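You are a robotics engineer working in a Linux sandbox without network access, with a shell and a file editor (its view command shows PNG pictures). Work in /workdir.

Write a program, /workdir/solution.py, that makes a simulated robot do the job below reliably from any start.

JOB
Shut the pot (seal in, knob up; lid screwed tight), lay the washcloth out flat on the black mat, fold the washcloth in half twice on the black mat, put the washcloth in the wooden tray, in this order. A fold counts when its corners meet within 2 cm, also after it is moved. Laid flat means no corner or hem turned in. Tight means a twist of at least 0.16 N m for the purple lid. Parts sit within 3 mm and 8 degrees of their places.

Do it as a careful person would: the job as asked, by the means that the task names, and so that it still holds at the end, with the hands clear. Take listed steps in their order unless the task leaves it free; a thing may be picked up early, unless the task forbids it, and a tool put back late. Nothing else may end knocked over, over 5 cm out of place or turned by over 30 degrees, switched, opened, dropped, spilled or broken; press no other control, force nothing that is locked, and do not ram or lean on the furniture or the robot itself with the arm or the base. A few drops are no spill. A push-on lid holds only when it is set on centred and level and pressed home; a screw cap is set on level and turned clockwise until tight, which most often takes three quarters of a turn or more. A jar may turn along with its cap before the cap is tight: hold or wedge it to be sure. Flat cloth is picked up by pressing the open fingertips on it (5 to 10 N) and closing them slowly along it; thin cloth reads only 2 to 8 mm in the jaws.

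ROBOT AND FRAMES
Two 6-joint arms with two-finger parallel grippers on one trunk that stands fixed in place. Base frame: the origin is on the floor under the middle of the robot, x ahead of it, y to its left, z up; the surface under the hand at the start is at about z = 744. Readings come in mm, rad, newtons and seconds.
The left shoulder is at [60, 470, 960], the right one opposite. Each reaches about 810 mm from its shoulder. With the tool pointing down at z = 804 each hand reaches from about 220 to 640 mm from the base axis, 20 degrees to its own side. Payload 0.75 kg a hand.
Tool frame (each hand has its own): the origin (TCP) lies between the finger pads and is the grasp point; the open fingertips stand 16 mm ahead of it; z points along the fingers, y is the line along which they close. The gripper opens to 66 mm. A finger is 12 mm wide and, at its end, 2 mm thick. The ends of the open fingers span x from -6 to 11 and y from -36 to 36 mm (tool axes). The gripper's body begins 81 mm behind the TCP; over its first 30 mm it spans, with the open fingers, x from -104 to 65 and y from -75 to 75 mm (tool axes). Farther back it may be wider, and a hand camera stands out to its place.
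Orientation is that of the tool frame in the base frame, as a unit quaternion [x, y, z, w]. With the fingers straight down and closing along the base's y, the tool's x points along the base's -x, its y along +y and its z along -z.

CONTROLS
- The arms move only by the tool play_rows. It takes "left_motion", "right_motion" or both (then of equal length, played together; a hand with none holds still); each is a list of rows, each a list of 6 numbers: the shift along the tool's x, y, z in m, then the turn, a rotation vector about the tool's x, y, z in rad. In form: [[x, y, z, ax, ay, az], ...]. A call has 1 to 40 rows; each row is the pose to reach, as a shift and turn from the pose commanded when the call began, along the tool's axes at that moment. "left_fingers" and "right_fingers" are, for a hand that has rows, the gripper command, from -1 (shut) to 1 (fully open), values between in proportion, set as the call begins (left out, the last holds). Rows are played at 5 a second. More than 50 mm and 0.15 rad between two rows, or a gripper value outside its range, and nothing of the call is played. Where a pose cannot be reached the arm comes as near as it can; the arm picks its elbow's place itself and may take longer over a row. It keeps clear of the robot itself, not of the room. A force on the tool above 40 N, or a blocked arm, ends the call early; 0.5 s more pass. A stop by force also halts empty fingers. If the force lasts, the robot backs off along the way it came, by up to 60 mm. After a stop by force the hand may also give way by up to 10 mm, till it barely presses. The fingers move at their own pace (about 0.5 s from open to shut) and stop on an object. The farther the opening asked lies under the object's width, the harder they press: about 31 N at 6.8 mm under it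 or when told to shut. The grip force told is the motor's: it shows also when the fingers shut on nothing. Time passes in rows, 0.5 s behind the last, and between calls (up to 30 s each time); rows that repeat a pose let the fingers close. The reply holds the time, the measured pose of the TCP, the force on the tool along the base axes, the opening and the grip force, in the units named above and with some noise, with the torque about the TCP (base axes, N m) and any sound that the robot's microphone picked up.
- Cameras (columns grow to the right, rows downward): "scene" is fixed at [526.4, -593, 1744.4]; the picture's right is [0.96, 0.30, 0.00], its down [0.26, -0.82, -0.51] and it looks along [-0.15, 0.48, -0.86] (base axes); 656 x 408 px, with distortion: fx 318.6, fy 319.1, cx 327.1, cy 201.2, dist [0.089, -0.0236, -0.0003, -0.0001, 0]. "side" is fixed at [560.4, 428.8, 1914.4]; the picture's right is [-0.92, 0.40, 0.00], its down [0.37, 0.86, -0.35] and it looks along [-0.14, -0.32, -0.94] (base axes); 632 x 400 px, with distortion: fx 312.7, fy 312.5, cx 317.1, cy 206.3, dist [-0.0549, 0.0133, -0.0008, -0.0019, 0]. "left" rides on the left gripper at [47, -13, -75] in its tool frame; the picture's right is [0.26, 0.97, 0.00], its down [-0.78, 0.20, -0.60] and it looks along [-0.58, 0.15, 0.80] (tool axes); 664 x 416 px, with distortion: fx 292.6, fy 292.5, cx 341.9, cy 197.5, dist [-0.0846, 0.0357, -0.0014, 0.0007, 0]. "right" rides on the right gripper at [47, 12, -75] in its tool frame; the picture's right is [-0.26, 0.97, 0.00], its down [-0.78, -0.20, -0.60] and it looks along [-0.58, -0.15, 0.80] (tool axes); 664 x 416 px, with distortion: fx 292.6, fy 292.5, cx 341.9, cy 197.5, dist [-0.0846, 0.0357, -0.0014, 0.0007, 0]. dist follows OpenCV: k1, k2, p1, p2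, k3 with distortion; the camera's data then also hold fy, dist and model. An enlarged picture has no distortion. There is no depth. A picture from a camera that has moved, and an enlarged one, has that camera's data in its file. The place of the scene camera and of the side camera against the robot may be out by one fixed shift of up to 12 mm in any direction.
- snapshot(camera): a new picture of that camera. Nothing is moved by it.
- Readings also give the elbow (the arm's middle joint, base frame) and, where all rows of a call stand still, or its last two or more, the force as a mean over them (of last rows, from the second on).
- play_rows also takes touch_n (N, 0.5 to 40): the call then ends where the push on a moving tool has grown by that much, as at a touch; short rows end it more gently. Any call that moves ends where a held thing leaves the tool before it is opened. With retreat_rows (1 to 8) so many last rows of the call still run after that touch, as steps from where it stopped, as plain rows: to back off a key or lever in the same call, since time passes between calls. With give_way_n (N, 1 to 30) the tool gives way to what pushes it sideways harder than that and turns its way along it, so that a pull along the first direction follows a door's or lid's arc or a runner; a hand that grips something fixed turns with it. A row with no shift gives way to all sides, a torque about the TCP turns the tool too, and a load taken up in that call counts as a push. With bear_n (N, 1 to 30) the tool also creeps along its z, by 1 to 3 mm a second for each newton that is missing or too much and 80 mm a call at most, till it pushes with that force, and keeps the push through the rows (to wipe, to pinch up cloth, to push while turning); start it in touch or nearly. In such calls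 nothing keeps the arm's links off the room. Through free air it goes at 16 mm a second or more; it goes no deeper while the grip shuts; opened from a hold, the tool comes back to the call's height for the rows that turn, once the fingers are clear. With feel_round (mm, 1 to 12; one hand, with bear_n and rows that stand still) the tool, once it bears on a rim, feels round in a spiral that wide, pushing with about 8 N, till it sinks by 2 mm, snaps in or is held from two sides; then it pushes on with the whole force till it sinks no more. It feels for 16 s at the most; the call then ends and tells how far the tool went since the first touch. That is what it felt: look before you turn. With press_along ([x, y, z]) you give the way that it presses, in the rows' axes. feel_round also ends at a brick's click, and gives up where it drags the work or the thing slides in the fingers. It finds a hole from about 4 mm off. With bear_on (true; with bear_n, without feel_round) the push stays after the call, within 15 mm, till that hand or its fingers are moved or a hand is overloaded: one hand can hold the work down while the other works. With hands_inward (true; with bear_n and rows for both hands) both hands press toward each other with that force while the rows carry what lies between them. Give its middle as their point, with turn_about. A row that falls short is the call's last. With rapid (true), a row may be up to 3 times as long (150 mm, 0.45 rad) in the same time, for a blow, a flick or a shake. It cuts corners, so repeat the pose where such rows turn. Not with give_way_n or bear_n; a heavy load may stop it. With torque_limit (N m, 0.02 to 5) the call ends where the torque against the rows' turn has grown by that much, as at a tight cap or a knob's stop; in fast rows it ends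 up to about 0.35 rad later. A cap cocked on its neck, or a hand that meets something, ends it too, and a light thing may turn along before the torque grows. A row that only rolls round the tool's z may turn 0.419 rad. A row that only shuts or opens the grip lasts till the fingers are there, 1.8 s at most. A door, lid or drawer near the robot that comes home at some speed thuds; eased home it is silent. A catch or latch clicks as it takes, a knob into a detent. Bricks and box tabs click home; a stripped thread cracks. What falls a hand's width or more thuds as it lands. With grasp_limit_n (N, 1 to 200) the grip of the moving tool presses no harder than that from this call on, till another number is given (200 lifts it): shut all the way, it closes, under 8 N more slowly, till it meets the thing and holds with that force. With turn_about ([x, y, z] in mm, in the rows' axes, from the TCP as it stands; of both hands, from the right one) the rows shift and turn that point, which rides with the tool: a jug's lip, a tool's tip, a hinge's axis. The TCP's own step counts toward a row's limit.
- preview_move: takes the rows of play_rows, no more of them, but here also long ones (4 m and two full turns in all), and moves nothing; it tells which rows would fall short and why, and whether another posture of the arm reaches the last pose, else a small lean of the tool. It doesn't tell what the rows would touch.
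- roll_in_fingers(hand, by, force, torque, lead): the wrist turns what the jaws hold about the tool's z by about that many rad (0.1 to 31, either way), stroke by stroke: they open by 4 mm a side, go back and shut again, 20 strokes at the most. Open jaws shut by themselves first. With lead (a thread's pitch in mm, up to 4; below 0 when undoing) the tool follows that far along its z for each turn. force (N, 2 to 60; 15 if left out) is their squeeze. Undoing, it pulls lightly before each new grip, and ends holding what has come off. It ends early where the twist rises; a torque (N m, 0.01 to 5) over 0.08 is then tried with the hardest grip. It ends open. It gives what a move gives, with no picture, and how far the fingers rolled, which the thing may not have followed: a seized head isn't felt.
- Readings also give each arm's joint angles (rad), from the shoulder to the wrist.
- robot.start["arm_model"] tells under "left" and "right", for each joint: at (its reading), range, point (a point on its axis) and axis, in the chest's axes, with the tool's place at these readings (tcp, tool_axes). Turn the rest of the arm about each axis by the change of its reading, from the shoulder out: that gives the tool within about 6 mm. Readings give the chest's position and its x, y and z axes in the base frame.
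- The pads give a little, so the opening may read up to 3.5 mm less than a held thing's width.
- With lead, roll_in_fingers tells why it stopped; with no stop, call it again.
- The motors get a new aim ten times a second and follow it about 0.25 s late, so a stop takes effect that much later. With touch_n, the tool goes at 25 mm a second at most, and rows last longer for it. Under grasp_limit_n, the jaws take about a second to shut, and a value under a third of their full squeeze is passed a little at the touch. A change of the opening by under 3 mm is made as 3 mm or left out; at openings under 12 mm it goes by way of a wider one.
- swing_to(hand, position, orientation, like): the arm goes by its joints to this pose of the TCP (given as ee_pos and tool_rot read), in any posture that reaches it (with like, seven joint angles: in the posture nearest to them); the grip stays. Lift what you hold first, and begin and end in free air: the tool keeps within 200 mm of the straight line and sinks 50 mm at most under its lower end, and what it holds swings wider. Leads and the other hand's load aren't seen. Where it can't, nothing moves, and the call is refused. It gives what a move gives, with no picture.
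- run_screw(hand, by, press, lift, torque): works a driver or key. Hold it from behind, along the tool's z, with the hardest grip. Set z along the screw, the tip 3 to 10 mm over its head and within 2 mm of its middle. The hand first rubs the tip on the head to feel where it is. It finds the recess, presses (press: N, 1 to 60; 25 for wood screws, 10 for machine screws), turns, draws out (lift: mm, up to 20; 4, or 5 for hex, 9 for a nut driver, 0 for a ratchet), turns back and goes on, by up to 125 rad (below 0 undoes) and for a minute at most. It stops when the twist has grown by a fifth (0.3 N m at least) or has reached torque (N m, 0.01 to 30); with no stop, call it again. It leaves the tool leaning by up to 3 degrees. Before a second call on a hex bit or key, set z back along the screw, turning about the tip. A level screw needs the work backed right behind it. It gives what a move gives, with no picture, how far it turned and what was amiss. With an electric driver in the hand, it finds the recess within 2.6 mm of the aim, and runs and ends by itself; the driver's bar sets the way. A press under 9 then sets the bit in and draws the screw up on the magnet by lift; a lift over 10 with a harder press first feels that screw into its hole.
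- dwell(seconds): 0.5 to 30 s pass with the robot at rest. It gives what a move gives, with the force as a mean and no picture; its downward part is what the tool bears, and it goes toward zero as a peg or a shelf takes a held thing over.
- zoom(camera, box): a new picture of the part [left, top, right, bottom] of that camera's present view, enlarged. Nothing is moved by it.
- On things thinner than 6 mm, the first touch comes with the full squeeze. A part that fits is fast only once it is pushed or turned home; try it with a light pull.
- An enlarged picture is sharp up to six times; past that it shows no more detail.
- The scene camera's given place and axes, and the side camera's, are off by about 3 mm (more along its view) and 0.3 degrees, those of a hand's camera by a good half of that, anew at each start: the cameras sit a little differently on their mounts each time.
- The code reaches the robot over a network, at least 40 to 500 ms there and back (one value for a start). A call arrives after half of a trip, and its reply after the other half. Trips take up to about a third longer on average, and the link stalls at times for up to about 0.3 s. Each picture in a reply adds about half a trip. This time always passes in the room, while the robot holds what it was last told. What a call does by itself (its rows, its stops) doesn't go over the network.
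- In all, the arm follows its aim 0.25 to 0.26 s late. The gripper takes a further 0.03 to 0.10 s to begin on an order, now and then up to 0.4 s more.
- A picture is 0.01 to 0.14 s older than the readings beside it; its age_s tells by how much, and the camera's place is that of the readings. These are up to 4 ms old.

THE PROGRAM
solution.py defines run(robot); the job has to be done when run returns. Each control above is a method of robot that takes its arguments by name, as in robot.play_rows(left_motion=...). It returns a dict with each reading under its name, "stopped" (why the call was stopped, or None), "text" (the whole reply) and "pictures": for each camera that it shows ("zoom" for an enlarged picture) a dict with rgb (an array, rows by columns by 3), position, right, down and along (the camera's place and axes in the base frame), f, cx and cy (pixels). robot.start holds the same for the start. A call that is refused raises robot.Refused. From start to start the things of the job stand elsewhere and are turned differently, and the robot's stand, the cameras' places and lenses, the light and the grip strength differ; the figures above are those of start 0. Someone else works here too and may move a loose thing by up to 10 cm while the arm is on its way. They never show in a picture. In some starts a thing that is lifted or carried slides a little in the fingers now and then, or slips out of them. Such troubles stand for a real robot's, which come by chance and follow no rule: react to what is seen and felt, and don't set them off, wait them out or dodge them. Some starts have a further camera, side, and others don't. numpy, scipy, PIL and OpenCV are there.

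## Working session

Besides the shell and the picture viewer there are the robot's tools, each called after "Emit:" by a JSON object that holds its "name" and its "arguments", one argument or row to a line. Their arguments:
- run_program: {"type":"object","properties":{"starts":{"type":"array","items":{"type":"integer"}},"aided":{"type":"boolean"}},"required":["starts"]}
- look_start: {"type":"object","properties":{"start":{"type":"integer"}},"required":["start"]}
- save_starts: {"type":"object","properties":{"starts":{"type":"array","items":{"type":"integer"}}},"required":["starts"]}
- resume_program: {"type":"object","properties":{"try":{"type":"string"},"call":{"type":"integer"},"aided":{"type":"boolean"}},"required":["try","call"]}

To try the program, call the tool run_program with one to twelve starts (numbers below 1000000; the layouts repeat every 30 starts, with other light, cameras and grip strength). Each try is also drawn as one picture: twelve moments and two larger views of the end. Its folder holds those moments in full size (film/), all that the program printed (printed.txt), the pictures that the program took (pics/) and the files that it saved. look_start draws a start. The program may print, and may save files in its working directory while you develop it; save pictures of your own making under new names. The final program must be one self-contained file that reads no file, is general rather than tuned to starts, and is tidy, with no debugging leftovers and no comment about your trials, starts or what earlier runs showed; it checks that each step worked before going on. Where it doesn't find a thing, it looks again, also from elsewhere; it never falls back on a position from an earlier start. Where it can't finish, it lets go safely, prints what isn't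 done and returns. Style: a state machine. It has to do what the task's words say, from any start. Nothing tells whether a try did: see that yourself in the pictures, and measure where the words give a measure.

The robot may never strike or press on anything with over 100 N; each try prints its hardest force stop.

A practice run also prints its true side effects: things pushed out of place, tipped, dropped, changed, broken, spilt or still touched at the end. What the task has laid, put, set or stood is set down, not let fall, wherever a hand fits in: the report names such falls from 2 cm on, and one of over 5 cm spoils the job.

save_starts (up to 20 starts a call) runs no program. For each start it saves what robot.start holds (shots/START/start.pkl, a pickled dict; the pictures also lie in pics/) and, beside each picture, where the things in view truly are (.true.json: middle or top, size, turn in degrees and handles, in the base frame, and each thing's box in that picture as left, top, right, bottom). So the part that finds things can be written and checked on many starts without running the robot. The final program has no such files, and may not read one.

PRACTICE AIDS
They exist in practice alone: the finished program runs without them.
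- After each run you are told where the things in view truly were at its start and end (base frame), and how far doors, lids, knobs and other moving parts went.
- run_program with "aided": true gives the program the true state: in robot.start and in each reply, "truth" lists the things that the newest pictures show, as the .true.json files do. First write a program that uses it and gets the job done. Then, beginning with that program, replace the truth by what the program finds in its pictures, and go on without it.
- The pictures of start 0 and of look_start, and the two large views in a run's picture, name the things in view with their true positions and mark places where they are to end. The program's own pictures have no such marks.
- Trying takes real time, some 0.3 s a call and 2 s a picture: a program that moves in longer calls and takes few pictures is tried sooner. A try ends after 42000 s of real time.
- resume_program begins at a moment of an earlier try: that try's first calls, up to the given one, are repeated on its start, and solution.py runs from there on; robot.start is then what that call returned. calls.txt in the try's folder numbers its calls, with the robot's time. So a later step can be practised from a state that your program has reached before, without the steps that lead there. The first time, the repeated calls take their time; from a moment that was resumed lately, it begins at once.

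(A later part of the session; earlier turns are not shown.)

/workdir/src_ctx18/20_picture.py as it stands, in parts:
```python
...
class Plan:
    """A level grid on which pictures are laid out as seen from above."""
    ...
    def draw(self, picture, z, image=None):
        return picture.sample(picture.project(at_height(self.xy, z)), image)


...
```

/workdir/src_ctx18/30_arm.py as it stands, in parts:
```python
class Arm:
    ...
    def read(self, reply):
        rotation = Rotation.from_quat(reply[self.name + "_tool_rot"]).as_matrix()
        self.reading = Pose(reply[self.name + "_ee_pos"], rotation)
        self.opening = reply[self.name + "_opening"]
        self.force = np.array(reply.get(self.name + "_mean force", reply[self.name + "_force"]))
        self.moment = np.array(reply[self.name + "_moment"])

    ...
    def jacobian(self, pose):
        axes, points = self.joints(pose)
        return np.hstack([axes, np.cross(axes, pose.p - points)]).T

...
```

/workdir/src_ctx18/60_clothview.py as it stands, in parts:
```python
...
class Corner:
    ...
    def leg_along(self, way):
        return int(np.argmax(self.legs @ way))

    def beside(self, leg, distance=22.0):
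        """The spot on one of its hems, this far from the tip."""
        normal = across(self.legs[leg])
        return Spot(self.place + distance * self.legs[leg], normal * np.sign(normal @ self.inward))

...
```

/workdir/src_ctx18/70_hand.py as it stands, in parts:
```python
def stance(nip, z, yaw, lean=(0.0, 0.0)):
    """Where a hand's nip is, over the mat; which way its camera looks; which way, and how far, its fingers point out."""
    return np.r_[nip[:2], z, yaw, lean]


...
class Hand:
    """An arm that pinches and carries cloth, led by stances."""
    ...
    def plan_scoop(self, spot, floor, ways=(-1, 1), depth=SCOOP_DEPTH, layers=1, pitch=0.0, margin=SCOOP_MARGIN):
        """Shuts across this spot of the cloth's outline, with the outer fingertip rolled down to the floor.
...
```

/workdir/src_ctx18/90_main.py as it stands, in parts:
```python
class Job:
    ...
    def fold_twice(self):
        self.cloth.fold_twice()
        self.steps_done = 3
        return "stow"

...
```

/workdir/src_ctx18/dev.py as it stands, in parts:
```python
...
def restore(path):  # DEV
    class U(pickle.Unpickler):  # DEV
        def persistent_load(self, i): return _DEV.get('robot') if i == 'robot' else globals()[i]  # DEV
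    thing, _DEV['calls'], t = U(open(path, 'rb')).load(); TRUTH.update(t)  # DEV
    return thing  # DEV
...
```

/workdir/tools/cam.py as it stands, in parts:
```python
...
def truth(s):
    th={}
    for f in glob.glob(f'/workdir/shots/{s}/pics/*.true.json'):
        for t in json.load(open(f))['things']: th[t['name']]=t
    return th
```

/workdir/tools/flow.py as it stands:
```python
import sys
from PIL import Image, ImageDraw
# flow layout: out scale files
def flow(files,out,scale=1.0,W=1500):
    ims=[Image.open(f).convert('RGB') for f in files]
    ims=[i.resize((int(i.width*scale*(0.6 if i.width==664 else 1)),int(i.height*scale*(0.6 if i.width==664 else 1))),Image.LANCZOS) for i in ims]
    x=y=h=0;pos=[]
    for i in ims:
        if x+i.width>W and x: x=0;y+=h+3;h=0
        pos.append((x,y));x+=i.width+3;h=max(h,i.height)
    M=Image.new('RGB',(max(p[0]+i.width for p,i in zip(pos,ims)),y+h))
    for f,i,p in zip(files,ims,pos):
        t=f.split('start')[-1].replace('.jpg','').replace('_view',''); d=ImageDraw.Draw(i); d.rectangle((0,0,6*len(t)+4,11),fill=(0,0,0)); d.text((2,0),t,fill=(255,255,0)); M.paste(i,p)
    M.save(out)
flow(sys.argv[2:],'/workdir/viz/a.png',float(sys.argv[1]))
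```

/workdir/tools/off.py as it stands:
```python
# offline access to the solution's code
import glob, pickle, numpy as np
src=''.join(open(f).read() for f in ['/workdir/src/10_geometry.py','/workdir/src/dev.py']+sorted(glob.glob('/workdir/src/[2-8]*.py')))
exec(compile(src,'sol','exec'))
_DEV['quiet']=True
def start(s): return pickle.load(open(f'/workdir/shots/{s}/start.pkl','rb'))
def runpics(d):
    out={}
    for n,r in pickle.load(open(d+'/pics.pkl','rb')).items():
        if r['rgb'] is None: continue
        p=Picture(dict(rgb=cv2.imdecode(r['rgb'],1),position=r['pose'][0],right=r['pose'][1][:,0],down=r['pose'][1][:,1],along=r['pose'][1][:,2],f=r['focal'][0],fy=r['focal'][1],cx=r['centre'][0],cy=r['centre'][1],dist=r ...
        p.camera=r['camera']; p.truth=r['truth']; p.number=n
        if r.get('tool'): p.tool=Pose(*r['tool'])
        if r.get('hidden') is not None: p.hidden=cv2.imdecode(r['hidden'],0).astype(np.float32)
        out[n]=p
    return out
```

```bash
cd /workdir && cat > /tmp/k.py <<'E'
import sys; sys.path.insert(0,'tools')
from off import *
import off
exec(open('src/90_main.py').read(), vars(off))
for run,ck in (('162_start1','ck_210_fold_twice.pkl'),('162_start0',None),('162_start3',None)):
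    f='runs/%s/%s'%(run,ck) if ck else glob.glob('runs/%s/ck_*fold_twice.pkl'%run)[0]
    job,state=off.restore(f); c=job.cloth; hand=c.right; corner=c.sheet.near_left
    spot=corner.beside(corner.leg_along(c.RIGHTWARDS),16)
    p=hand.plan_scoop(spot,0.0,(1,),16,1.3,0.0)
    pose=p.pose; J=hand.arm.jacobian(pose)
    T=np.hstack([-np.cross(np.eye(3),pose.tip-pose.p)*-1*-1,np.eye(3)])
    Jt=np.array([J[3:,i]+np.cross(J[:3,i],pose.tip-pose.p) for i in range(6)]).T
    C=Jt@np.diag(1/hand.arm.STIFFNESS)@Jt.T; K=np.linalg.inv(C)
    np.set_printoptions(precision=2)
    print(run,p.stance,np.degrees(p.stance[3]),p.draw,'\nK',K,'F',K@p.draw,np.linalg.eigvalsh(K), hand.arm.calibration[9:12])
E
python3 /tmp/k.py; grep -h "landed right" runs/162_start[03]/log.txt | tail -8 | cut -c1-200; ls runs/162_start1 | tail -8
```

```text
162_start1 [353.98  91.69   1.48   1.59   0.08   0.2 ] 91.11185882451508 [11.25  0.22  0.  ] 
K [[ 0.51  0.69 -0.42]
 [ 0.69  1.5  -0.83]
 [-0.42 -0.83  0.94]] F [ 5.88  8.12 -4.95] [0.15 0.36 2.44] [5.87 4.87 2.76]
162_start0 [326.05 124.04   1.48   1.61   0.07   0.4 ] 91.96438761449456 [11.24  0.39  0.  ] 
K [[ 0.49  0.79 -0.48]
 [ 0.79  1.99 -1.12]
 [-0.48 -1.12  1.07]] F [ 5.84  9.65 -5.87] [0.15 0.33 3.07] [-20.38  -7.65  -2.89]
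162_start3 [399.31  84.67   1.48   1.63   0.07   0.35] 93.25348270020642 [11.23  0.64  0.  ] 
K [[ 0.67  0.88 -0.56]
 [ 0.88  1.65 -0.95]
 [-0.56 -0.95  1.  ]] F [ 8.05 10.93 -6.84] [0.15 0.34 2.82] [-7.55  0.39  2.78]
[89 162s]   landed right [ 329.7 -132.     1.2] off [2.  1.8 0.4] yaw 86.31 lean [ 3.4 -0.2] roll 3.04 [-8.  -8.3 14.7]
[110 198s]   landed right [ 485.2 -128.3    1.5] off [0.9 0.9 1.3] yaw 91.23 lean [-0.  0.] roll 0.1 [ 1.6  1.  13.2]
[136 238s]   landed right [323.7 127.3   1.5] off [2.9 3.8 0.8] yaw 91.96 lean [ 4.2 23.1] roll 4.4 [-6.9 -9.4  9.6]
[193 319s]   landed right [415.2 -75.6   2.8] off [1.1 2.1 0.9] yaw 19.26 lean [-3.4  9.7] roll 9.66 [-10.9 -13.2  17.3]
[50 74s]   landed right [ 462.8 -120.9    1.2] off [2.3 2.8 3. ] yaw 146.59 lean [2.  3.1] roll 2.74 [-12.5 -11.9  18.4]
[91 144s]   landed right [ 560.9 -128.4    1.5] off [2.8 1.7 3.8] yaw 85.91 lean [ 0.8 11.4] roll 11.76 [3.9 1.9 9.5]
[117 178s]   landed right [398.2  88.4   1.5] off [4.5 3.5 4. ] yaw 93.25 lean [ 3.8 20.3] roll 4.61 [-10.7 -15.6  14.9]
[174 250s]   landed right [513.7 -68.3   2.8] off [1.  2.9 3.1] yaw 7.22 lean [-1.3 10.2] roll 9.69 [-15.6 -15.4  19.8]
film
film.png
lags.pkl
log.txt
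pics
pics.pkl
printed.txt
solution.py
```

```bash
cd /workdir && ls runs/162_start1/film runs/162_start1/pics | tail -22; ls runs/162_start1/d2*.jpg; tail -5 runs/162_start1/printed.txt; python3 - <<'E'
from PIL import Image
import glob
fs=sorted(glob.glob('/workdir/runs/162_start1/film/*'))[-2:]
ims=[Image.open(f).convert('RGB') for f in fs]+[Image.open('/workdir/runs/162_start1/d218_trouble.jpg')]
print([i.size for i in ims])
W=sum(i.size[0] for i in ims); H=max(i.size[1] for i in ims)
o=Image.new('RGB',(W,H)); x=0
for i in ims: o.paste(i,(x,0)); x+=i.size[0]
o.save('/workdir/viz/a.png')
E
```

```text
239_zoom.json
239_zoom.png
240_zoom.json
240_zoom.png
241_zoom.json
241_zoom.png
242_zoom.json
242_zoom.png
243_zoom.json
243_zoom.png
244_zoom.json
244_zoom.png
245_zoom.json
245_zoom.png
247_zoom.json
247_zoom.png
249_zoom.json
249_zoom.png
251_zoom.json
251_zoom.png
254_scene.json
254_scene.png
runs/162_start1/d204_view.jpg
runs/162_start1/d209_fold1.jpg
runs/162_start1/d213_view.jpg
runs/162_start1/d215_view.jpg
runs/162_start1/d218_trouble.jpg
fold_twice: the hand did not get to the cloth
[(640, 400), (640, 400), (656, 408)]
```

View /workdir/viz/a.png

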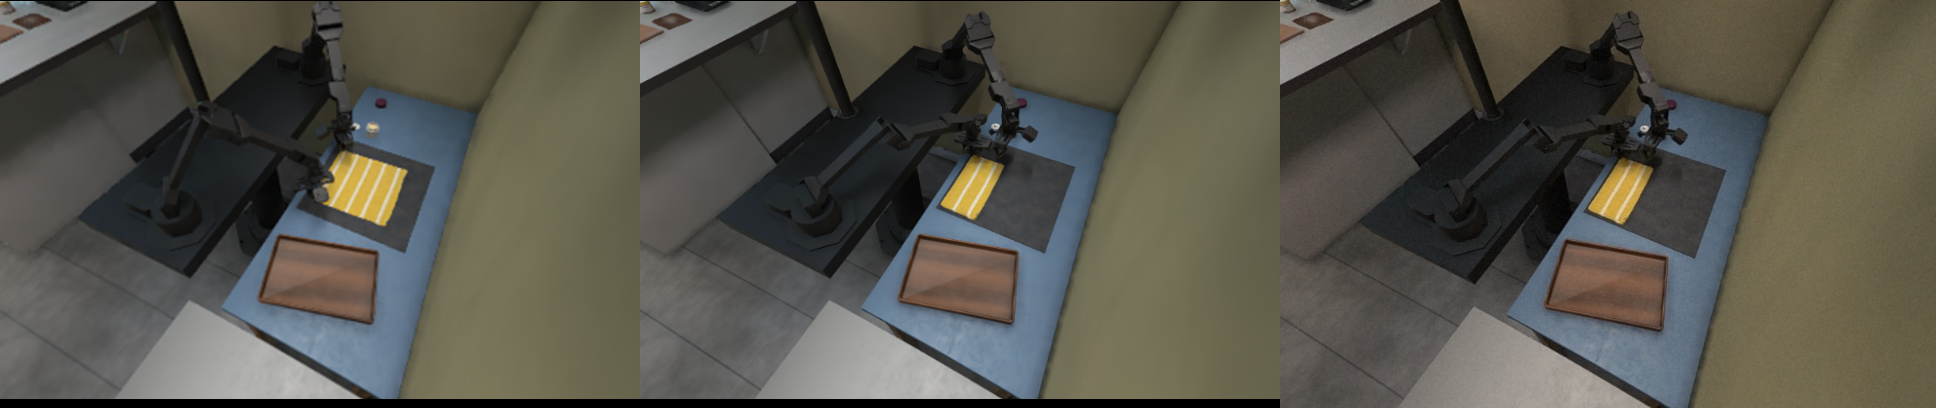

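```bash
cd /workdir && for s in 12 23; do G='STATE [lst]\|shut\|sheet\|cloth \[\|close look' W=170 ./lg 162_start$s | awk '/STATE stretch/{c++} c==1' | grep -v "STATE trail" | head -48 | awk '{ if ($3=="cloth") {last=$0} else { if (last!="" && ($3=="sheet"||$3=="close")) print last; last=""; print} }' | cut -c1-150 | head -34; done
```

```text
[42 66s] STATE stretch 1
[46 70s] cloth [[506, 60, 1], [370, -47, 1], [472, -34, 4], [617, 209, 1]] open 0.41 top 32.0 pairs 186 all 356
[48 74s]   close look right [369.7 -48.7] [-1.9  0.5] err [-1.9 -1.3]
[51 80s]   shut right 1.7 moved [6.1 4.9 1. ] roll 3.56 [-4.1 -5.  11.7]
[61 102s] cloth [[555, 33, 1], [649, -164, 13], [426, -3, 1], [620, 214, 2]] open 0.69 top 25.0 pairs 275 all 379
[61 102s]   close look left [422.1  -4.4] [ 1.6 -0.1] err [-2.  -1.6]
[64 107s]   shut left 0.0 moved [ 2.8 -0.5  1.2] roll 3.54 [-4.2  4.3  8.2]
[69 112s] cloth [[556, 33, 1], [649, -164, 12], [431, -3, 1], [620, 214, 2]] open 0.69 top 25.0 pairs 271 all 379
[69 112s]   close look left [423.7  -4.6] [6.2 1. ] err [-0.9 -0.6]
[72 118s]   shut left 1.9 moved [8.  1.1 0.9] roll 3.83 [-6.2  7.1  8.5]
[73 118s] STATE lay 1
[83 140s] cloth [[639, -134, 1], [351, -133, 1], [340, 149, 2], [631, 162, 1]] open 0.99 top 9.0 pairs 291 all 412
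[83 140s] sheet [488.1   9.3] sides [293.8 295.7 297.9 294.1] fill 0.995 gaps [ 1.6  5.1 11.1  2.5] shown 1.0 turn 1.96 scores [0.6, 0.8, 1.0, 1.0]
[86 146s]   close look left [337.8 151.6] [-0.8 -0. ] err [-2.7  2.6]
[87 146s]   close look right [ 342.7 -144.1] [-0.9 -1. ] err [ -9.  -12.1]
[90 152s]   shut left 1.7 moved [ 4.9 -1.6 -0. ] roll 3.02 [-5.1  5.3 10.7]
[90 152s]   shut right 1.7 moved [8.1 0.9 0.5] roll 3.29 [-3.1 -4.1 10.1]
[92 152s] STATE lay 2
[102 173s] cloth [[639, -148, 1], [350, -138, 1], [345, 149, 1], [642, 147, 1]] open 1.0 top 10.0 pairs 295 all 418
[102 173s] sheet [492.6  -0.4] sides [297.1 297.5 297.6 294.5] fill 0.999 gaps [ 2.8  3.  11.1  2.5] shown 1.0 turn 0.0 scores [0.6, 0.8, 1.0, 1.0]
[105 179s]   close look left [344.8 147.5] [-0.8  1.7] err [-0.7  0.2]
[106 179s]   close look right [ 343.1 -150. ] [-0.3 -0.1] err [ -6.9 -12.1]
[109 185s]   shut left 1.9 moved [ 5.4 -5.7  2.9] roll 3.69 [-2.5  0.6 11.2]
[109 185s]   shut right 1.7 moved [8.1 0.1 0.6] roll 3.44 [-4.2 -4.3 11.1]
[111 185s] STATE lay 3
[121 207s] cloth [[640, -150, 1], [352, -136, 1], [353, 147, 1], [649, 145, 1]] open 1.0 top 9.0 pairs 295 all 413
[121 207s] sheet [497.4  -0.2] sides [296.9 295.9 295.7 294.3] fill 1.005 gaps [2.  5.5 9.8 1.2] shown 1.0 turn -1.19 scores [0.6, 0.8, 1.0, 1.0]
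[124 212s]   close look left [353. 149.] [-0.6  0.9] err [-0.4  2.8]
[125 212s]   close look right [ 345.5 -146.8] [-0.1 -0.2] err [ -6.3 -11. ]
[128 218s]   shut left 1.7 moved [ 6.3 -1.4  0. ] roll 3.27 [-4.9  4.6 12.1]
[128 218s]   shut right 1.9 moved [ 7.3 -0.8  0.6] roll 3.19 [-3.9 -3.6 10.2]
[130 218s] STATE lay 4
[140 240s] cloth [[649, -143, 1], [361, -139, 1], [349, 147, 1], [647, 153, 1]] open 1.0 top 9.0 pairs 296 all 417
[140 240s] sheet [499.6   1.9] sides [297.7 299.5 298.  293.9] fill 0.999 gaps [ 1.4  4.5 11.4  0.4] shown 1.0 turn 0.81 scores [0.6, 0.9, 1.0, 1.0]
[42 68s] STATE stretch 1
[48 77s] cloth [[412, 174, 10], [446, -69, 8], [388, 56, 1], [577, 260, 1]] open 0.39 top 37.0 pairs 186 all 354
[48 77s]   close look right [445.8 -72.4] [-0.5  3.4] err [-0.8  0.5]
[51 83s]   shut right 1.6 moved [5.1 8.5 3.3] roll 4.13 [-5.5 -5.5 11.6]
[59 99s] cloth [[465, 137, 12], [609, -63, 20], [376, 96, 1], [573, 310, 1]] open 0.61 top 44.0 pairs 283 all 375
[61 104s]   close look left [371.2  95.8] [ 3.3 -0.7] err [-1.5 -0.4]
[64 109s]   shut left 0.0 moved [ 8.2 -0.1  1.4] roll 3.72 [-3.8  3.8 10.3]
[69 114s] cloth [[465, 137, 12], [609, -63, 18], [380, 97, 1], [573, 310, 1]] open 0.61 top 43.0 pairs 280 all 375
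[69 114s]   close look left [374.6  95.2] [6.4 0.5] err [ 0.9 -0.9]
[72 120s]   shut left 2.1 moved [11.3  2.3  1.8] roll 2.54 [-4.1  5.   9.2]
[73 120s] STATE lay 1
[83 144s] cloth [[629, -66, 1], [345, -78, 1], [315, 202, 1], [608, 223, 1]] open 1.0 top 9.0 pairs 290 all 413
[83 144s] sheet [472.1  63.3] sides [297.4 290.4 294.8 285.3] fill 1.024 gaps [2.5 9.6 9.6 1.9] shown 0.96 turn 4.24 scores [-0.3, 0.0, 1.0, 1.0]
[86 149s]   close look left [312.2 197.4] [0.5 3.6] err [-2.4 -0.6]
[87 149s]   close look right [336.8 -92. ] [-1.7  0.2] err [-10.  -13.4]
[90 155s]   shut left 1.8 moved [ 7.2 -4.4  1.6] roll 3.25 [-1.9  0.   8.7]
[90 155s]   shut right 1.6 moved [7.6 2.9 3.6] roll 3.41 [-5.6 -6.2 16.2]
[92 155s] STATE lay 2
[102 177s] cloth [[628, -86, 1], [341, -67, 1], [336, 212, 1], [630, 206, 2]] open 1.0 top 10.0 pairs 292 all 417
[102 177s] sheet [481.6  61.3] sides [302.9 292.7 297.2 287.9] fill 1.005 gaps [ 0.6 11.6  9.4  2.5] shown 0.98 turn -1.46 scores [-0.3, 0.7, 1.0, 1.0
[105 182s]   close look left [331.2 213.9] [1.8 0.8] err [-3.1  3.2]
[106 182s]   close look right [332.2 -78.9] [-2.  -0.4] err [-10.9 -11.9]
[109 188s]   shut left 1.6 moved [ 6.4  1.8 -0. ] roll 3.12 [-3.7  3.1  8. ]
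[109 188s]   shut right 1.6 moved [5.1 4.8 3.9] roll 3.59 [-3.5 -3.9 14.9]
[111 188s] STATE lay 3
[121 210s] cloth [[625, -90, 1], [339, -77, 1], [331, 203, 4], [625, 203, 1]] open 1.0 top 8.0 pairs 293 all 415
[121 210s] sheet [478.5  55.3] sides [299.1 294.3 298.1 289.7] fill 1.003 gaps [1.9 3.6 9.9 3.4] shown 0.98 turn -0.47 scores [-0.2, 0.8, 1.0, 1.0]
[124 216s]   close look left [330.4 206.3] [1.2 0.7] err [0.4 4.5]
[125 216s]   close look right [328.1 -88. ] [-1.3  0.2] err [-12.3 -10.3]
[128 222s]   shut left 1.6 moved [ 6.7  1.5 -0.2] roll 3.33 [-3.9  3.4 10. ]
[128 222s]   shut right 1.8 moved [5.4 5.8 5.3] roll 3.49 [-2.2 -0.8 11.9]
[130 222s] STATE lay 4
[140 244s] cloth [[626, -88, 1], [339, -78, 1], [330, 203, 3], [624, 205, 1]] open 0.99 top 9.0 pairs 293 all 415
[140 244s] sheet [477.6  55.1] sides [305.2 292.5 299.4 289.5] fill 0.999 gaps [ 2.2  5.9 10.9  2.5] shown 0.98 turn 0.0 scores [-0.2, 0.8, 1.0, 1.0]
```

```bash
cd /workdir && cat tools/lays.py; python3 tools/lays.py 117 162 | cut -c1-200 | head -90
```

```text
# true state at the end of each lay: per corner (far-left, near-left, near-right, far-right) shortfall from a fitted square and height
import sys,glob,re,numpy as np
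for d in sorted(sum((glob.glob('/workdir/runs/%s*'%a) for a in sys.argv[1:]),[])):
    state='';cl=None;prev=''
    for l in open(d+'/log.txt'):
        m=re.match(r'\[(\d+) (\d+)s\] (.*)',l)
        if not m: continue
        n,t,x=m.groups()
        if x.startswith('cloth'): cl=x
        if x.startswith('STATE'): prev,state=state,x.split()[1]
        if x.startswith('sheet') and state=='lay':
            k=re.match(r'cloth (\[\[.*\]\]) open ([\d.]+) top ([\d.]+)',cl); c=np.array(eval(k[1]),float)
            if float(k[2])<.85: continue
            mid=c.mean(0); o=[int(np.argmax((c-mid)[:,:2]@v)) for v in([1,1],[-1,1],[-1,-1],[1,-1])]; c=c[o]
            s=np.linalg.norm(c-np.roll(c,-1,0),axis=1); g=re.search(r'gaps \[(.*?)\]',x)[1].split(); sd=re.search(r'sides \[(.*?)\]',x)[1].split()
            print(d.split('/')[-1][4:].ljust(8),n.rjust(3),prev[:3],'o',k[2].ljust(4),'top',k[3][:4].ljust(4),'own',''.join(map(str,o)),'z',c[:,2].astype(int),'sides',s.round().astype(int),'seen',np.array(sd,float).round().astype(int),'gaps',np.array(g,float).round().astype(int),'mid',mid[:2].round().astype(int),'turn',re.search(r'turn (\S+)',x)[1])
start0    83 str o 0.99 top 7.0  own 2301 z [7 4 2 7] sides [296 293 291 290] seen [294 296 292 288] gaps [1 0 3 3] mid [479  -4] turn -2.13
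start1   103 str o 1.0  top 10.0 own 2103 z [1 1 5 1] sides [286 282 293 292] seen [297 296 294 292] gaps [ 2 10  3  1] mid [512   2] turn 1.74
start1   122 jud o 1.0  top 13.0 own 2103 z [1 1 2 1] sides [288 282 297 296] seen [293 292 298 296] gaps [3 4 2 1] mid [514   3] turn 2.24
start12   83 str o 1.0  top 6.0  own 3210 z [1 1 6 1] sides [292 290 295 294] seen [294 297 296 292] gaps [2 6 2 1] mid [501  10] turn 0.85
start14  134 str o 0.99 top 17.0 own 2103 z [ 3  4  5 17] sides [295 290 271 265] seen [298 296 295 287] gaps [ 1  3  1 16] mid [480   6] turn -0.3
start14  161 jud o 0.98 top 16.0 own 1230 z [1 5 1 1] sides [294 256 276 294] seen [289 281 284 300] gaps [5 0 7 5] mid [471   9] turn 0.0
start14  180 jud o 0.99 top 16.0 own 2103 z [ 1  4  7 16] sides [295 287 280 265] seen [290 294 295 283] gaps [3 1 1 9] mid [470   9] turn 1.49
start14  199 jud o 0.97 top 15.0 own 1230 z [1 1 1 1] sides [295 265 286 295] seen [289 277 285 300] gaps [3 1 6 2] mid [468   2] turn 1.3
start14  218 jud o 0.96 top 15.0 own 2103 z [ 1 10 11 15] sides [284 280 271 290] seen [290 284 274 289] gaps [4 5 1 1] mid [470   0] turn 1.46
start14  271 jud o 0.98 top 16.0 own 1230 z [ 1 11  1  1] sides [289 275 289 293] seen [278 276 288 299] gaps [8 1 2 3] mid [472  -4] turn 3.6
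start14  290 jud o 0.99 top 15.0 own 2103 z [ 1  8  2 15] sides [293 287 287 287] seen [293 294 297 288] gaps [4 2 2 1] mid [478   2] turn 0.4
start2   162 str o 1.0  top 12.0 own 3210 z [ 1  9 12  1] sides [293 290 297 289] seen [295 296 295 291] gaps [4 9 4 1] mid [484   8] turn -1.22
start2   181 jud o 1.0  top 10.0 own 3210 z [ 1 10  7  1] sides [293 292 298 292] seen [290 296 295 295] gaps [ 5 10  0  1] mid [480   8] turn 0.0
start2   200 jud o 1.0  top 14.0 own 3210 z [ 3 11 14  1] sides [295 288 296 293] seen [295 297 292 294] gaps [1 6 4 1] mid [482   6] turn -1.63
start23  139 str o 1.0  top 7.0  own 2103 z [1 7 2 6] sides [294 293 293 292] seen [300 294 295 291] gaps [3 3 3 1] mid [481  59] turn -2.22
start24   83 str o 1.0  top 8.0  own 2301 z [8 5 6 6] sides [295 293 291 294] seen [299 300 292 297] gaps [1 2 6 2] mid [484  47] turn -1.44
start3    75 str o 0.99 top 8.0  own 2301 z [3 7 8 5] sides [297 292 292 294] seen [296 297 296 296] gaps [1 0 3 4] mid [557  -2] turn -0.48
start5    84 str o 0.99 top 8.0  own 2301 z [4 6 8 8] sides [296 292 285 290] seen [294 290 291 288] gaps [1 1 8 4] mid [540  -9] turn -2.92
start5   103 jud o 1.0  top 8.0  own 2301 z [3 8 3 7] sides [297 293 293 291] seen [297 297 293 291] gaps [1 2 2 5] mid [549  -4] turn -1.63
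start6    83 str o 0.95 top 22.0 own 3012 z [ 1  6 15  3] sides [295 283 264 296] seen [297 282 267 301] gaps [3 4 1 3] mid [469   0] turn 0.0
start6   102 jud o 1.0  top 11.0 own 0321 z [ 1 10  1  5] sides [283 280 297 294] seen [290 295 300 293] gaps [4 5 0 0] mid [478   3] turn 1.81
start8   102 jud o 1.0  top 10.0 own 2301 z [1 1 5 1] sides [298 293 296 295] seen [297 296 294 299] gaps [1 1 1 5] mid [480 -11] turn 0.0
start9    91 str o 1.0  top 8.0  own 2301 z [1 4 8 1] sides [296 291 290 291] seen [295 292 292 293] gaps [2 1 6 2] mid [488  -2] turn 0.0
start0    83 str o 0.99 top 8.0  own 2301 z [4 4 2 5] sides [297 293 291 288] seen [296 295 292 283] gaps [1 0 3 2] mid [478  -8] turn -2.99
start0   102 jud o 1.0  top 8.0  own 2301 z [4 3 6 5] sides [296 291 291 290] seen [292 291 293 285] gaps [1 1 3 3] mid [486   7] turn -0.64
start1   125 str o 0.85 top 24.0 own 2103 z [ 1  6 21  3] sides [295 283 230 270] seen [306 269 228 274] gaps [5 7 4 1] mid [500 -10] turn -6.4
start1   183 str o 0.99 top 13.0 own 1230 z [1 9 7 8] sides [292 292 294 290] seen [298 297 294 296] gaps [4 1 3 2] mid [515   5] turn 1.14
start12   83 str o 0.99 top 9.0  own 3210 z [1 2 1 1] sides [291 282 288 296] seen [294 296 298 294] gaps [ 2  5 11  2] mid [490  11] turn 1.96
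start12  102 jud o 1.0  top 10.0 own 3210 z [1 1 1 1] sides [297 287 289 295] seen [297 298 298 294] gaps [ 3  3 11  2] mid [494   2] turn 0.0
start12  121 jud o 1.0  top 9.0  own 3210 z [1 1 1 1] sides [296 283 288 295] seen [297 296 296 294] gaps [ 2  6 10  1] mid [498   2] turn -1.19
start12  140 jud o 1.0  top 9.0  own 3210 z [1 1 1 1] sides [298 286 288 296] seen [298 300 298 294] gaps [ 1  4 11  0] mid [502   4] turn 0.81
start12  159 jud o 1.0  top 10.0 own 3210 z [1 2 1 1] sides [296 283 289 295] seen [297 299 297 296] gaps [ 2  5 10  2] mid [499   4] turn -0.8
start12  217 str o 1.0  top 10.0 own 3012 z [3 7 7 5] sides [295 291 294 287] seen [297 298 300 290] gaps [2 4 4 3] mid [501   5] turn 0.0
start14  125 str o 0.98 top 9.0  own 0321 z [3 7 9 1] sides [295 292 294 291] seen [299 297 296 292] gaps [2 3 4 3] mid [485   0] turn 0.98
start2   118 str o 0.98 top 7.0  own 2103 z [3 6 1 1] sides [293 291 294 288] seen [298 296 297 291] gaps [ 2 10  1  4] mid [481   8] turn -1.64
start2   137 jud o 1.0  top 9.0  own 2103 z [2 9 1 1] sides [295 292 297 292] seen [298 298 301 293] gaps [ 3 11  2  4] mid [484  13] turn -0.46
start2   156 jud o 1.0  top 6.0  own 2103 z [2 6 1 1] sides [296 290 296 293] seen [301 295 300 294] gaps [2 8 4 3] mid [484   7] turn -0.95
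start23   83 str o 1.0  top 9.0  own 3210 z [1 1 1 1] sides [294 282 284 290] seen [297 290 295 285] gaps [ 2 10 10  2] mid [474  70] turn 4.24
start23  102 jud o 1.0  top 10.0 own 3210 z [2 1 1 1] sides [294 279 288 292] seen [303 293 297 288] gaps [ 1 12  9  2] mid [484  66] turn -1.46
start23  121 jud o 1.0  top 8.0  own 3210 z [1 4 1 1] sides [294 280 286 293] seen [299 294 298 290] gaps [ 2  4 10  3] mid [480  60] turn -0.47
start23  140 jud o 0.99 top 9.0  own 3210 z [1 3 1 1] sides [294 281 287 293] seen [305 292 299 290] gaps [ 2  6 11  2] mid [480  60] turn 0.0
start23  159 jud o 0.99 top 9.0  own 3210 z [1 2 1 1] sides [294 279 287 294] seen [300 291 298 290] gaps [ 1  1 10  2] mid [480  59] turn -0.44
start24  133 str o 1.0  top 7.0  own 0321 z [1 7 5 1] sides [295 291 296 288] seen [305 303 296 290] gaps [4 9 5 2] mid [488  47] turn -1.37
start24  152 jud o 1.0  top 7.0  own 0321 z [1 6 3 1] sides [295 292 298 292] seen [302 299 297 295] gaps [5 4 2 3] mid [484  53] turn 0.0
start3    83 str o 0.99 top 7.0  own 3210 z [1 4 5 1] sides [295 291 297 293] seen [297 298 297 295] gaps [4 2 3 2] mid [560   6] turn 1.45
start5   109 str o 0.85 top 25.0 own 3210 z [ 1  5 16  1] sides [208 275 246 287] seen [230 308 264 297] gaps [ 8 25  7  1] mid [520   9] turn 1.29
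start5   216 str o 0.97 top 20.0 own 3210 z [ 1 11  1  1] sides [294 268 287 297] seen [285 281 296 294] gaps [ 4  3 14  2] mid [534  -2] turn -0.25
start5   235 jud o 0.98 top 11.0 own 3210 z [1 8 1 1] sides [294 278 285 294] seen [295 293 287 295] gaps [ 6  2 10  2] mid [534   0] turn -1.53
start5   254 jud o 1.0  top 11.0 own 3210 z [1 8 1 1] sides [296 286 288 289] seen [296 300 293 289] gaps [ 5  4 12  2] mid [548  -2] turn -1.07
start5   273 jud o 1.0  top 11.0 own 3210 z [1 5 1 1] sides [297 281 284 295] seen [296 297 288 294] gaps [ 5  5 12  2] mid [539  -2] turn -3.61
start5   292 jud o 1.0  top 11.0 own 3210 z [1 4 1 1] sides [295 281 284 293] seen [295 297 288 294] gaps [ 6  6 12  1] mid [539   0] turn -3.42
start8    83 str o 1.0  top 6.0  own 2103 z [1 4 6 2] sides [295 291 293 294] seen [296 297 291 295] gaps [0 4 5 1] mid [480 -13] turn -2.24
start8   227 str o 1.0  top 7.0  own 2103 z [3 5 6 1] sides [295 290 294 293] seen [300 294 289 298] gaps [4 6 2 1] mid [484  -6] turn -1.15
start9   269 str o 0.99 top 13.0 own 2103 z [ 2  2 12 12] sides [295 287 284 285] seen [298 293 292 289] gaps [ 1  3 14 10] mid [484  -2] turn -0.35
```

```bash
cd /workdir && G='STATE fold\|sheet\|REL fold1\|mat \[' W=200 ./lg 162_start8 | grep -A3 "STATE fold_once\|mat \[" | grep -v "STATE find\|^--" | head -12; for s in 0 2 3 12 14 24; do G='REL \(start\|tail\|placed\|fold2\|ironed\|clamped\|stowed\)\|TAIL' W=170 ./lg 162_start$s; done
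```

```text
[0 0s] mat [435.7   2.2] -0.31 off [-4.3  2.2  0. ]
[26 28s] sheet [471.7 398.5] sides [111.2 217.7  21.9 243. ] fill 1.660 gaps [5.4 2.6 1.6 4.9] shown 1.0 turn 33.68 scores [0.0, 0.3, 0.0, 0.0]
[83 142s] sheet [480.9 -13.5] sides [295.8 297.1 290.6 295.3] fill 1.003 gaps [0.1 4.1 5.2 0.6] shown 1.0 turn -2.24 scores [0.9, 1.0, 1.0, 0.7]
[84 144s] STATE fold_once 1
[104 174s] sheet [394.1 -49.6] sides [136.3 299.4 135.9 300.2] fill 1.012 gaps [2.2 3.5 1.1 3.4] shown 1.0 turn 0.0 scores [0.8, -0.0, -0.0, 0.6]
[105 174s] REL fold1 BR [464,-195,3] TR-BR [-5,0,-2] BL [460,101,2] TL-BL [-5,-2,-1]
[117 184s] sheet [393.2 -49.3] sides [134.1 299.7 136.6 297.2] fill 1.024 gaps [0.7 3.4 1.6 1.5] shown 1.0 turn 0.12 scores [0.6, -0.0, -0.0, 0.5]
[228 394s] STATE fold_once 2
[248 425s] sheet [395.3 -53.5] sides [140.2 293.2 135.7 303.1] fill 1.032 gaps [4.2 3.7 0.9 4.6] shown 1.0 turn 0.0 scores [0.7, -0.0, -0.0, 0.4]
[249 425s] REL fold1 BR [463,-201,1] TR-BR [-3,-3,0] BL [464,94,3] TL-BL [-1,-2,-2]
[261 435s] sheet [395.6 -53.5] sides [142.4 293.5 136.  303.2] fill 1.027 gaps [4.  3.5 1.1 5.2] shown 1.0 turn -0.87 scores [0.7, -0.0, -0.0, 0.5]
== runs/162_start0/
[130 224s] REL start BR [458,-150,7] TR-BR [0,-4,-6] BL [467,144,6] TL-BL [-5,-1,-5]
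[153 266s] REL tail BR [445,67,1] TR-BR [-7,10,7] BL [459,-24,130] TL-BL [3,0,-7]
[156 266s] TAIL off plan [-13.6  11.4] turn [3.4 5.5] notch [-3.1  2.1] at [437.4  77.7]
[158 270s] REL placed BR [445,67,1] TR-BR [-7,10,7] BL [432,69,36] TL-BL [3,-2,-7] BL-BR [-13,2,35] ALL 37.4 xy 13.2
[167 282s] REL fold2 BR [440,68,1] TR-BR [-13,15,1] BL [431,80,9] TL-BL [0,-2,-5] BL-BR [-9,12,8] ALL 19.9 xy 19.8
[180 299s] REL ironed BR [440,68,1] TR-BR [-13,15,0] BL [431,81,9] TL-BL [1,-3,-6] BL-BR [-9,13,8] ALL 19.8 xy 19.8
[196 321s] REL clamped BR [440,68,1] TR-BR [-12,15,1] BL [434,76,9] TL-BL [-2,2,-6] BL-BR [-6,8,8] ALL 19.2 xy 19.2
[209 340s] REL stowed BR [512,-301,3] TR-BR [-3,9,1] BL [513,-294,10] TL-BL [-1,3,-4] BL-BR [1,7,7] ALL 10.4 xy 10.0
== runs/162_start2/
[184 331s] REL start BR [465,-147,2] TR-BR [-3,-2,-1] BL [466,147,5] TL-BL [-1,1,-4]
[207 374s] REL tail BR [463,75,4] TR-BR [-6,6,-2] BL [458,-24,127] TL-BL [0,0,-4]
[210 374s] TAIL off plan [7.5 5.2] turn [-1.4 -1.3] notch [-8.7  7.7] at [459.4  76.9]
[212 380s] REL placed BR [463,75,4] TR-BR [-6,6,-2] BL [458,65,37] TL-BL [0,-1,-3] BL-BR [-5,-10,33] ALL 38.5 xy 17.0
[221 392s] REL fold2 BR [463,75,2] TR-BR [-6,7,0] BL [464,72,8] TL-BL [-2,1,-3] BL-BR [1,-3,6] ALL 13.6 xy 12.2
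[234 410s] REL ironed BR [463,75,2] TR-BR [-6,7,0] BL [464,75,7] TL-BL [-2,-2,-2] BL-BR [1,0,5] ALL 11.1 xy 10.3
[250 434s] REL clamped BR [464,74,1] TR-BR [-3,1,1] BL [471,64,6] TL-BL [-2,0,-2] BL-BR [7,-10,5] ALL 15.4 xy 14.9
[263 454s] REL stowed BR [522,-237,3] TR-BR [-1,0,2] BL [529,-253,8] TL-BL [-2,0,-3] BL-BR [7,-16,5] ALL 18.2 xy 17.9
== runs/162_start23/
== runs/162_start24/
[180 298s] REL start BR [462,-100,2] TR-BR [-3,-6,-1] BL [464,193,3] TL-BL [-5,-3,-2]
[211 346s] REL tail BR [435,67,9] TR-BR [-10,15,-4] BL [462,-10,133] TL-BL [-1,-2,-7]
[214 346s] TAIL off plan [-27.1  -3.4] turn [3.7 6. ] notch [-12.9  13.5] at [428.   75.2]
[216 350s] REL placed BR [435,67,9] TR-BR [-11,15,-4] BL [423,69,37] TL-BL [-1,-4,-7] BL-BR [-12,2,28] ALL 34.6 xy 18.6
[225 361s] REL fold2 BR [435,71,3] TR-BR [-12,14,-2] BL [424,78,9] TL-BL [-2,-2,-5] BL-BR [-11,7,6] ALL 18.5 xy 18.4
[238 375s] REL ironed BR [435,71,3] TR-BR [-12,13,-2] BL [423,79,8] TL-BL [-1,-2,-4] BL-BR [-12,8,5] ALL 17.8 xy 17.7
[254 392s] REL clamped BR [435,71,3] TR-BR [-12,14,-2] BL [427,76,7] TL-BL [-5,1,-3] BL-BR [-8,5,4] ALL 18.5 xy 18.4
[267 409s] REL stowed BR [532,-229,4] TR-BR [-2,11,-1] BL [531,-219,11] TL-BL [-2,-1,-6] BL-BR [-1,10,7] ALL 12.2 xy 11.2
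== runs/162_start3/
[111 167s] REL start BR [542,-196,2] TR-BR [-1,0,-1] BL [539,98,3] TL-BL [-1,2,-2]
[134 203s] REL tail BR [560,77,2] TR-BR [-12,9,4] BL [541,-14,111] TL-BL [3,-2,-3]
[137 203s] TAIL off plan [-3.9 13. ] turn [20.9 18.2] notch [-28.7  -8.1] at [530.8  81.6]
[139 207s] REL placed BR [560,77,1] TR-BR [-12,12,5] BL [530,72,37] TL-BL [2,-1,-4] BL-BR [-30,-5,36] ALL 47.1 xy 30.4
[148 218s] REL fold2 BR [560,77,1] TR-BR [-12,12,4] BL [533,79,6] TL-BL [1,-2,-2] BL-BR [-27,2,5] ALL 27.5 xy 27.1
[161 233s] REL ironed BR [560,77,1] TR-BR [-14,14,3] BL [533,80,6] TL-BL [1,-1,-2] BL-BR [-27,3,5] ALL 27.6 xy 27.2
[177 251s] REL clamped BR [560,77,1] TR-BR [-13,14,3] BL [538,72,6] TL-BL [-1,2,-2] BL-BR [-22,-5,5] ALL 23.4 xy 23.2
[190 268s] REL stowed BR [597,-301,3] TR-BR [-9,18,4] BL [573,-299,8] TL-BL [2,1,-2] BL-BR [-24,2,5] ALL 24.6 xy 24.1
== runs/162_start12/
[245 430s] REL start BR [474,-192,10] TR-BR [0,-1,-9] BL [484,99,7] TL-BL [-3,4,-6]
[268 468s] REL tail BR [484,77,1] TR-BR [-1,3,5] BL [488,-21,122] TL-BL [1,3,-3]
[271 468s] TAIL off plan [4.9 9.4] turn [-0.3  1.2] notch [-1.7  0.8] at [481.6  80.4]
[273 473s] REL placed BR [484,77,1] TR-BR [-2,6,6] BL [476,70,31] TL-BL [1,2,-3] BL-BR [-8,-7,30] ALL 31.8 xy 14.3
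[282 484s] REL fold2 BR [484,77,1] TR-BR [-4,9,2] BL [480,78,11] TL-BL [-3,3,-7] BL-BR [-4,1,10] ALL 11.3 xy 9.8
[295 500s] REL ironed BR [484,77,1] TR-BR [-4,9,2] BL [480,79,10] TL-BL [-2,3,-6] BL-BR [-4,2,9] ALL 10.0 xy 9.8
[327 542s] REL clamped BR [485,75,1] TR-BR [-4,8,3] BL [484,49,9] TL-BL [-8,28,-5] BL-BR [-1,-26,8] ALL 34.5 xy 34.1
[340 560s] REL stowed BR [590,-283,3] TR-BR [-2,6,3] BL [589,-308,11] TL-BL [-9,28,-4] BL-BR [-1,-25,8] ALL 31.4 xy 31.0
== runs/162_start14/
[153 256s] REL start BR [462,-159,1] TR-BR [-4,-2,0] BL [462,136,4] TL-BL [-1,0,-3]
[176 291s] REL tail BR [457,69,7] TR-BR [-10,3,8] BL [464,-24,127] TL-BL [2,2,-6]
[179 291s] TAIL off plan [-0.8  2.4] turn [-0.6 -0.5] notch [-11.9   9.2] at [452.   72.2]
[181 295s] REL placed BR [457,69,7] TR-BR [-10,3,8] BL [452,63,41] TL-BL [3,1,-7] BL-BR [-5,-6,34] ALL 34.9 xy 11.3
[190 305s] REL fold2 BR [457,70,1] TR-BR [-31,9,13] BL [453,76,8] TL-BL [1,-1,-6] BL-BR [-4,6,7] ALL 34.8 xy 32.3
[203 319s] REL ironed BR [457,70,1] TR-BR [-31,9,13] BL [453,77,7] TL-BL [1,-2,-6] BL-BR [-4,7,6] ALL 34.8 xy 32.3
[219 337s] REL clamped BR [457,70,3] TR-BR [-28,7,11] BL [471,58,3] TL-BL [-4,7,-2] BL-BR [14,-12,0] ALL 47.4 xy 46.1
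[232 353s] REL stowed BR [501,-297,6] TR-BR [-22,16,11] BL [516,-313,5] TL-BL [-5,11,-2] BL-BR [15,-16,-1] ALL 50.4 xy 48.9
== runs/162_start24/
[180 298s] REL start BR [462,-100,2] TR-BR [-3,-6,-1] BL [464,193,3] TL-BL [-5,-3,-2]
[211 346s] REL tail BR [435,67,9] TR-BR [-10,15,-4] BL [462,-10,133] TL-BL [-1,-2,-7]
[214 346s] TAIL off plan [-27.1  -3.4] turn [3.7 6. ] notch [-12.9  13.5] at [428.   75.2]
[216 350s] REL placed BR [435,67,9] TR-BR [-11,15,-4] BL [423,69,37] TL-BL [-1,-4,-7] BL-BR [-12,2,28] ALL 34.6 xy 18.6
[225 361s] REL fold2 BR [435,71,3] TR-BR [-12,14,-2] BL [424,78,9] TL-BL [-2,-2,-5] BL-BR [-11,7,6] ALL 18.5 xy 18.4
[238 375s] REL ironed BR [435,71,3] TR-BR [-12,13,-2] BL [423,79,8] TL-BL [-1,-2,-4] BL-BR [-12,8,5] ALL 17.8 xy 17.7
[254 392s] REL clamped BR [435,71,3] TR-BR [-12,14,-2] BL [427,76,7] TL-BL [-5,1,-3] BL-BR [-8,5,4] ALL 18.5 xy 18.4
[267 409s] REL stowed BR [532,-229,4] TR-BR [-2,11,-1] BL [531,-219,11] TL-BL [-2,-1,-6] BL-BR [-1,10,7] ALL 12.2 xy 11.2
```

```bash
cd /workdir
cat > /tmp/v.py <<'E'
import sys; sys.path.insert(0,'tools')
from off import *
rows=[]
for s,lo in ((0,161),(3,142),(12,276),(14,184),(24,219),(2,215)):
    P=runpics('runs/162_start%d'%s)
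    hand=[n for n,p in P.items() if p.camera in('left','right') and n>=lo-2]
    a=[n for n in hand if n<lo+3][-2:]; b=[n for n in hand if P[n].camera=='right'][-2:-1]
    ims=[]
    for n in a+b:
        p=P[n]; c=np.array(p.truth['washcloth']['own_corners']).mean(0)
        plan=Plan(c[:2]+[-55,-60],115,0.75)
        ims.append(np.nan_to_num(plan.draw(p,c[2],p.rgb.astype(np.float32))).astype(np.uint8))
    print(s,a,b)
    rows.append(np.vstack(ims))
cv2.imwrite('viz/a.png',np.hstack(rows)[...,::-1])
E
python3 /tmp/v.py
```

```text
0 [] [204]
3 [] [185]
12 [] [335]
14 [] [227]
24 [] [262]
2 [] [258]
```

View /workdir/viz/a.png

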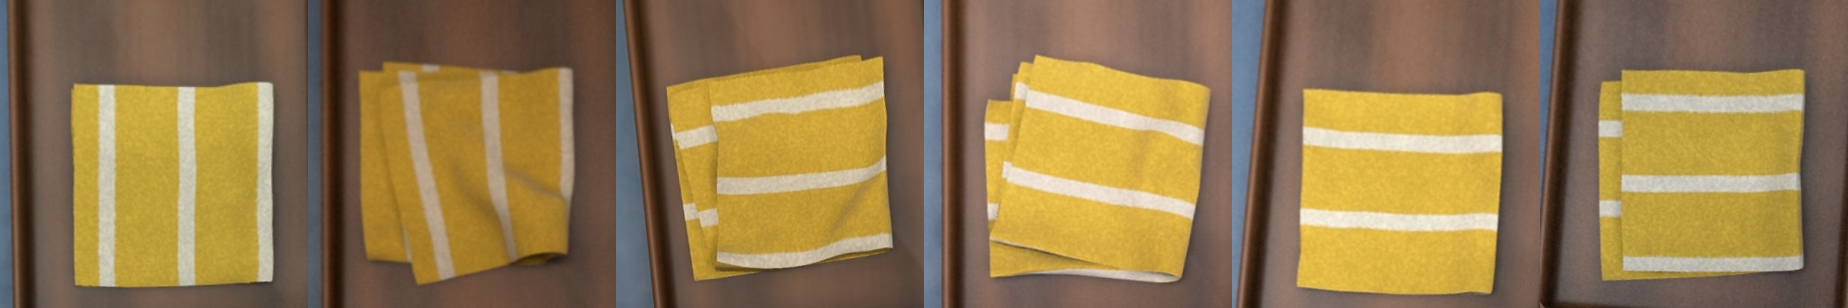

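```bash
cd /workdir && python3 tools/flow.py 0.8 runs/162_start3/d136_own.jpg runs/162_start3/d137_view.jpg runs/162_start0/d155_own.jpg runs/162_start0/d156_view.jpg runs/162_start24/d213_own.jpg runs/162_start24/d214_view.jpg
```

```text
(no output)
```

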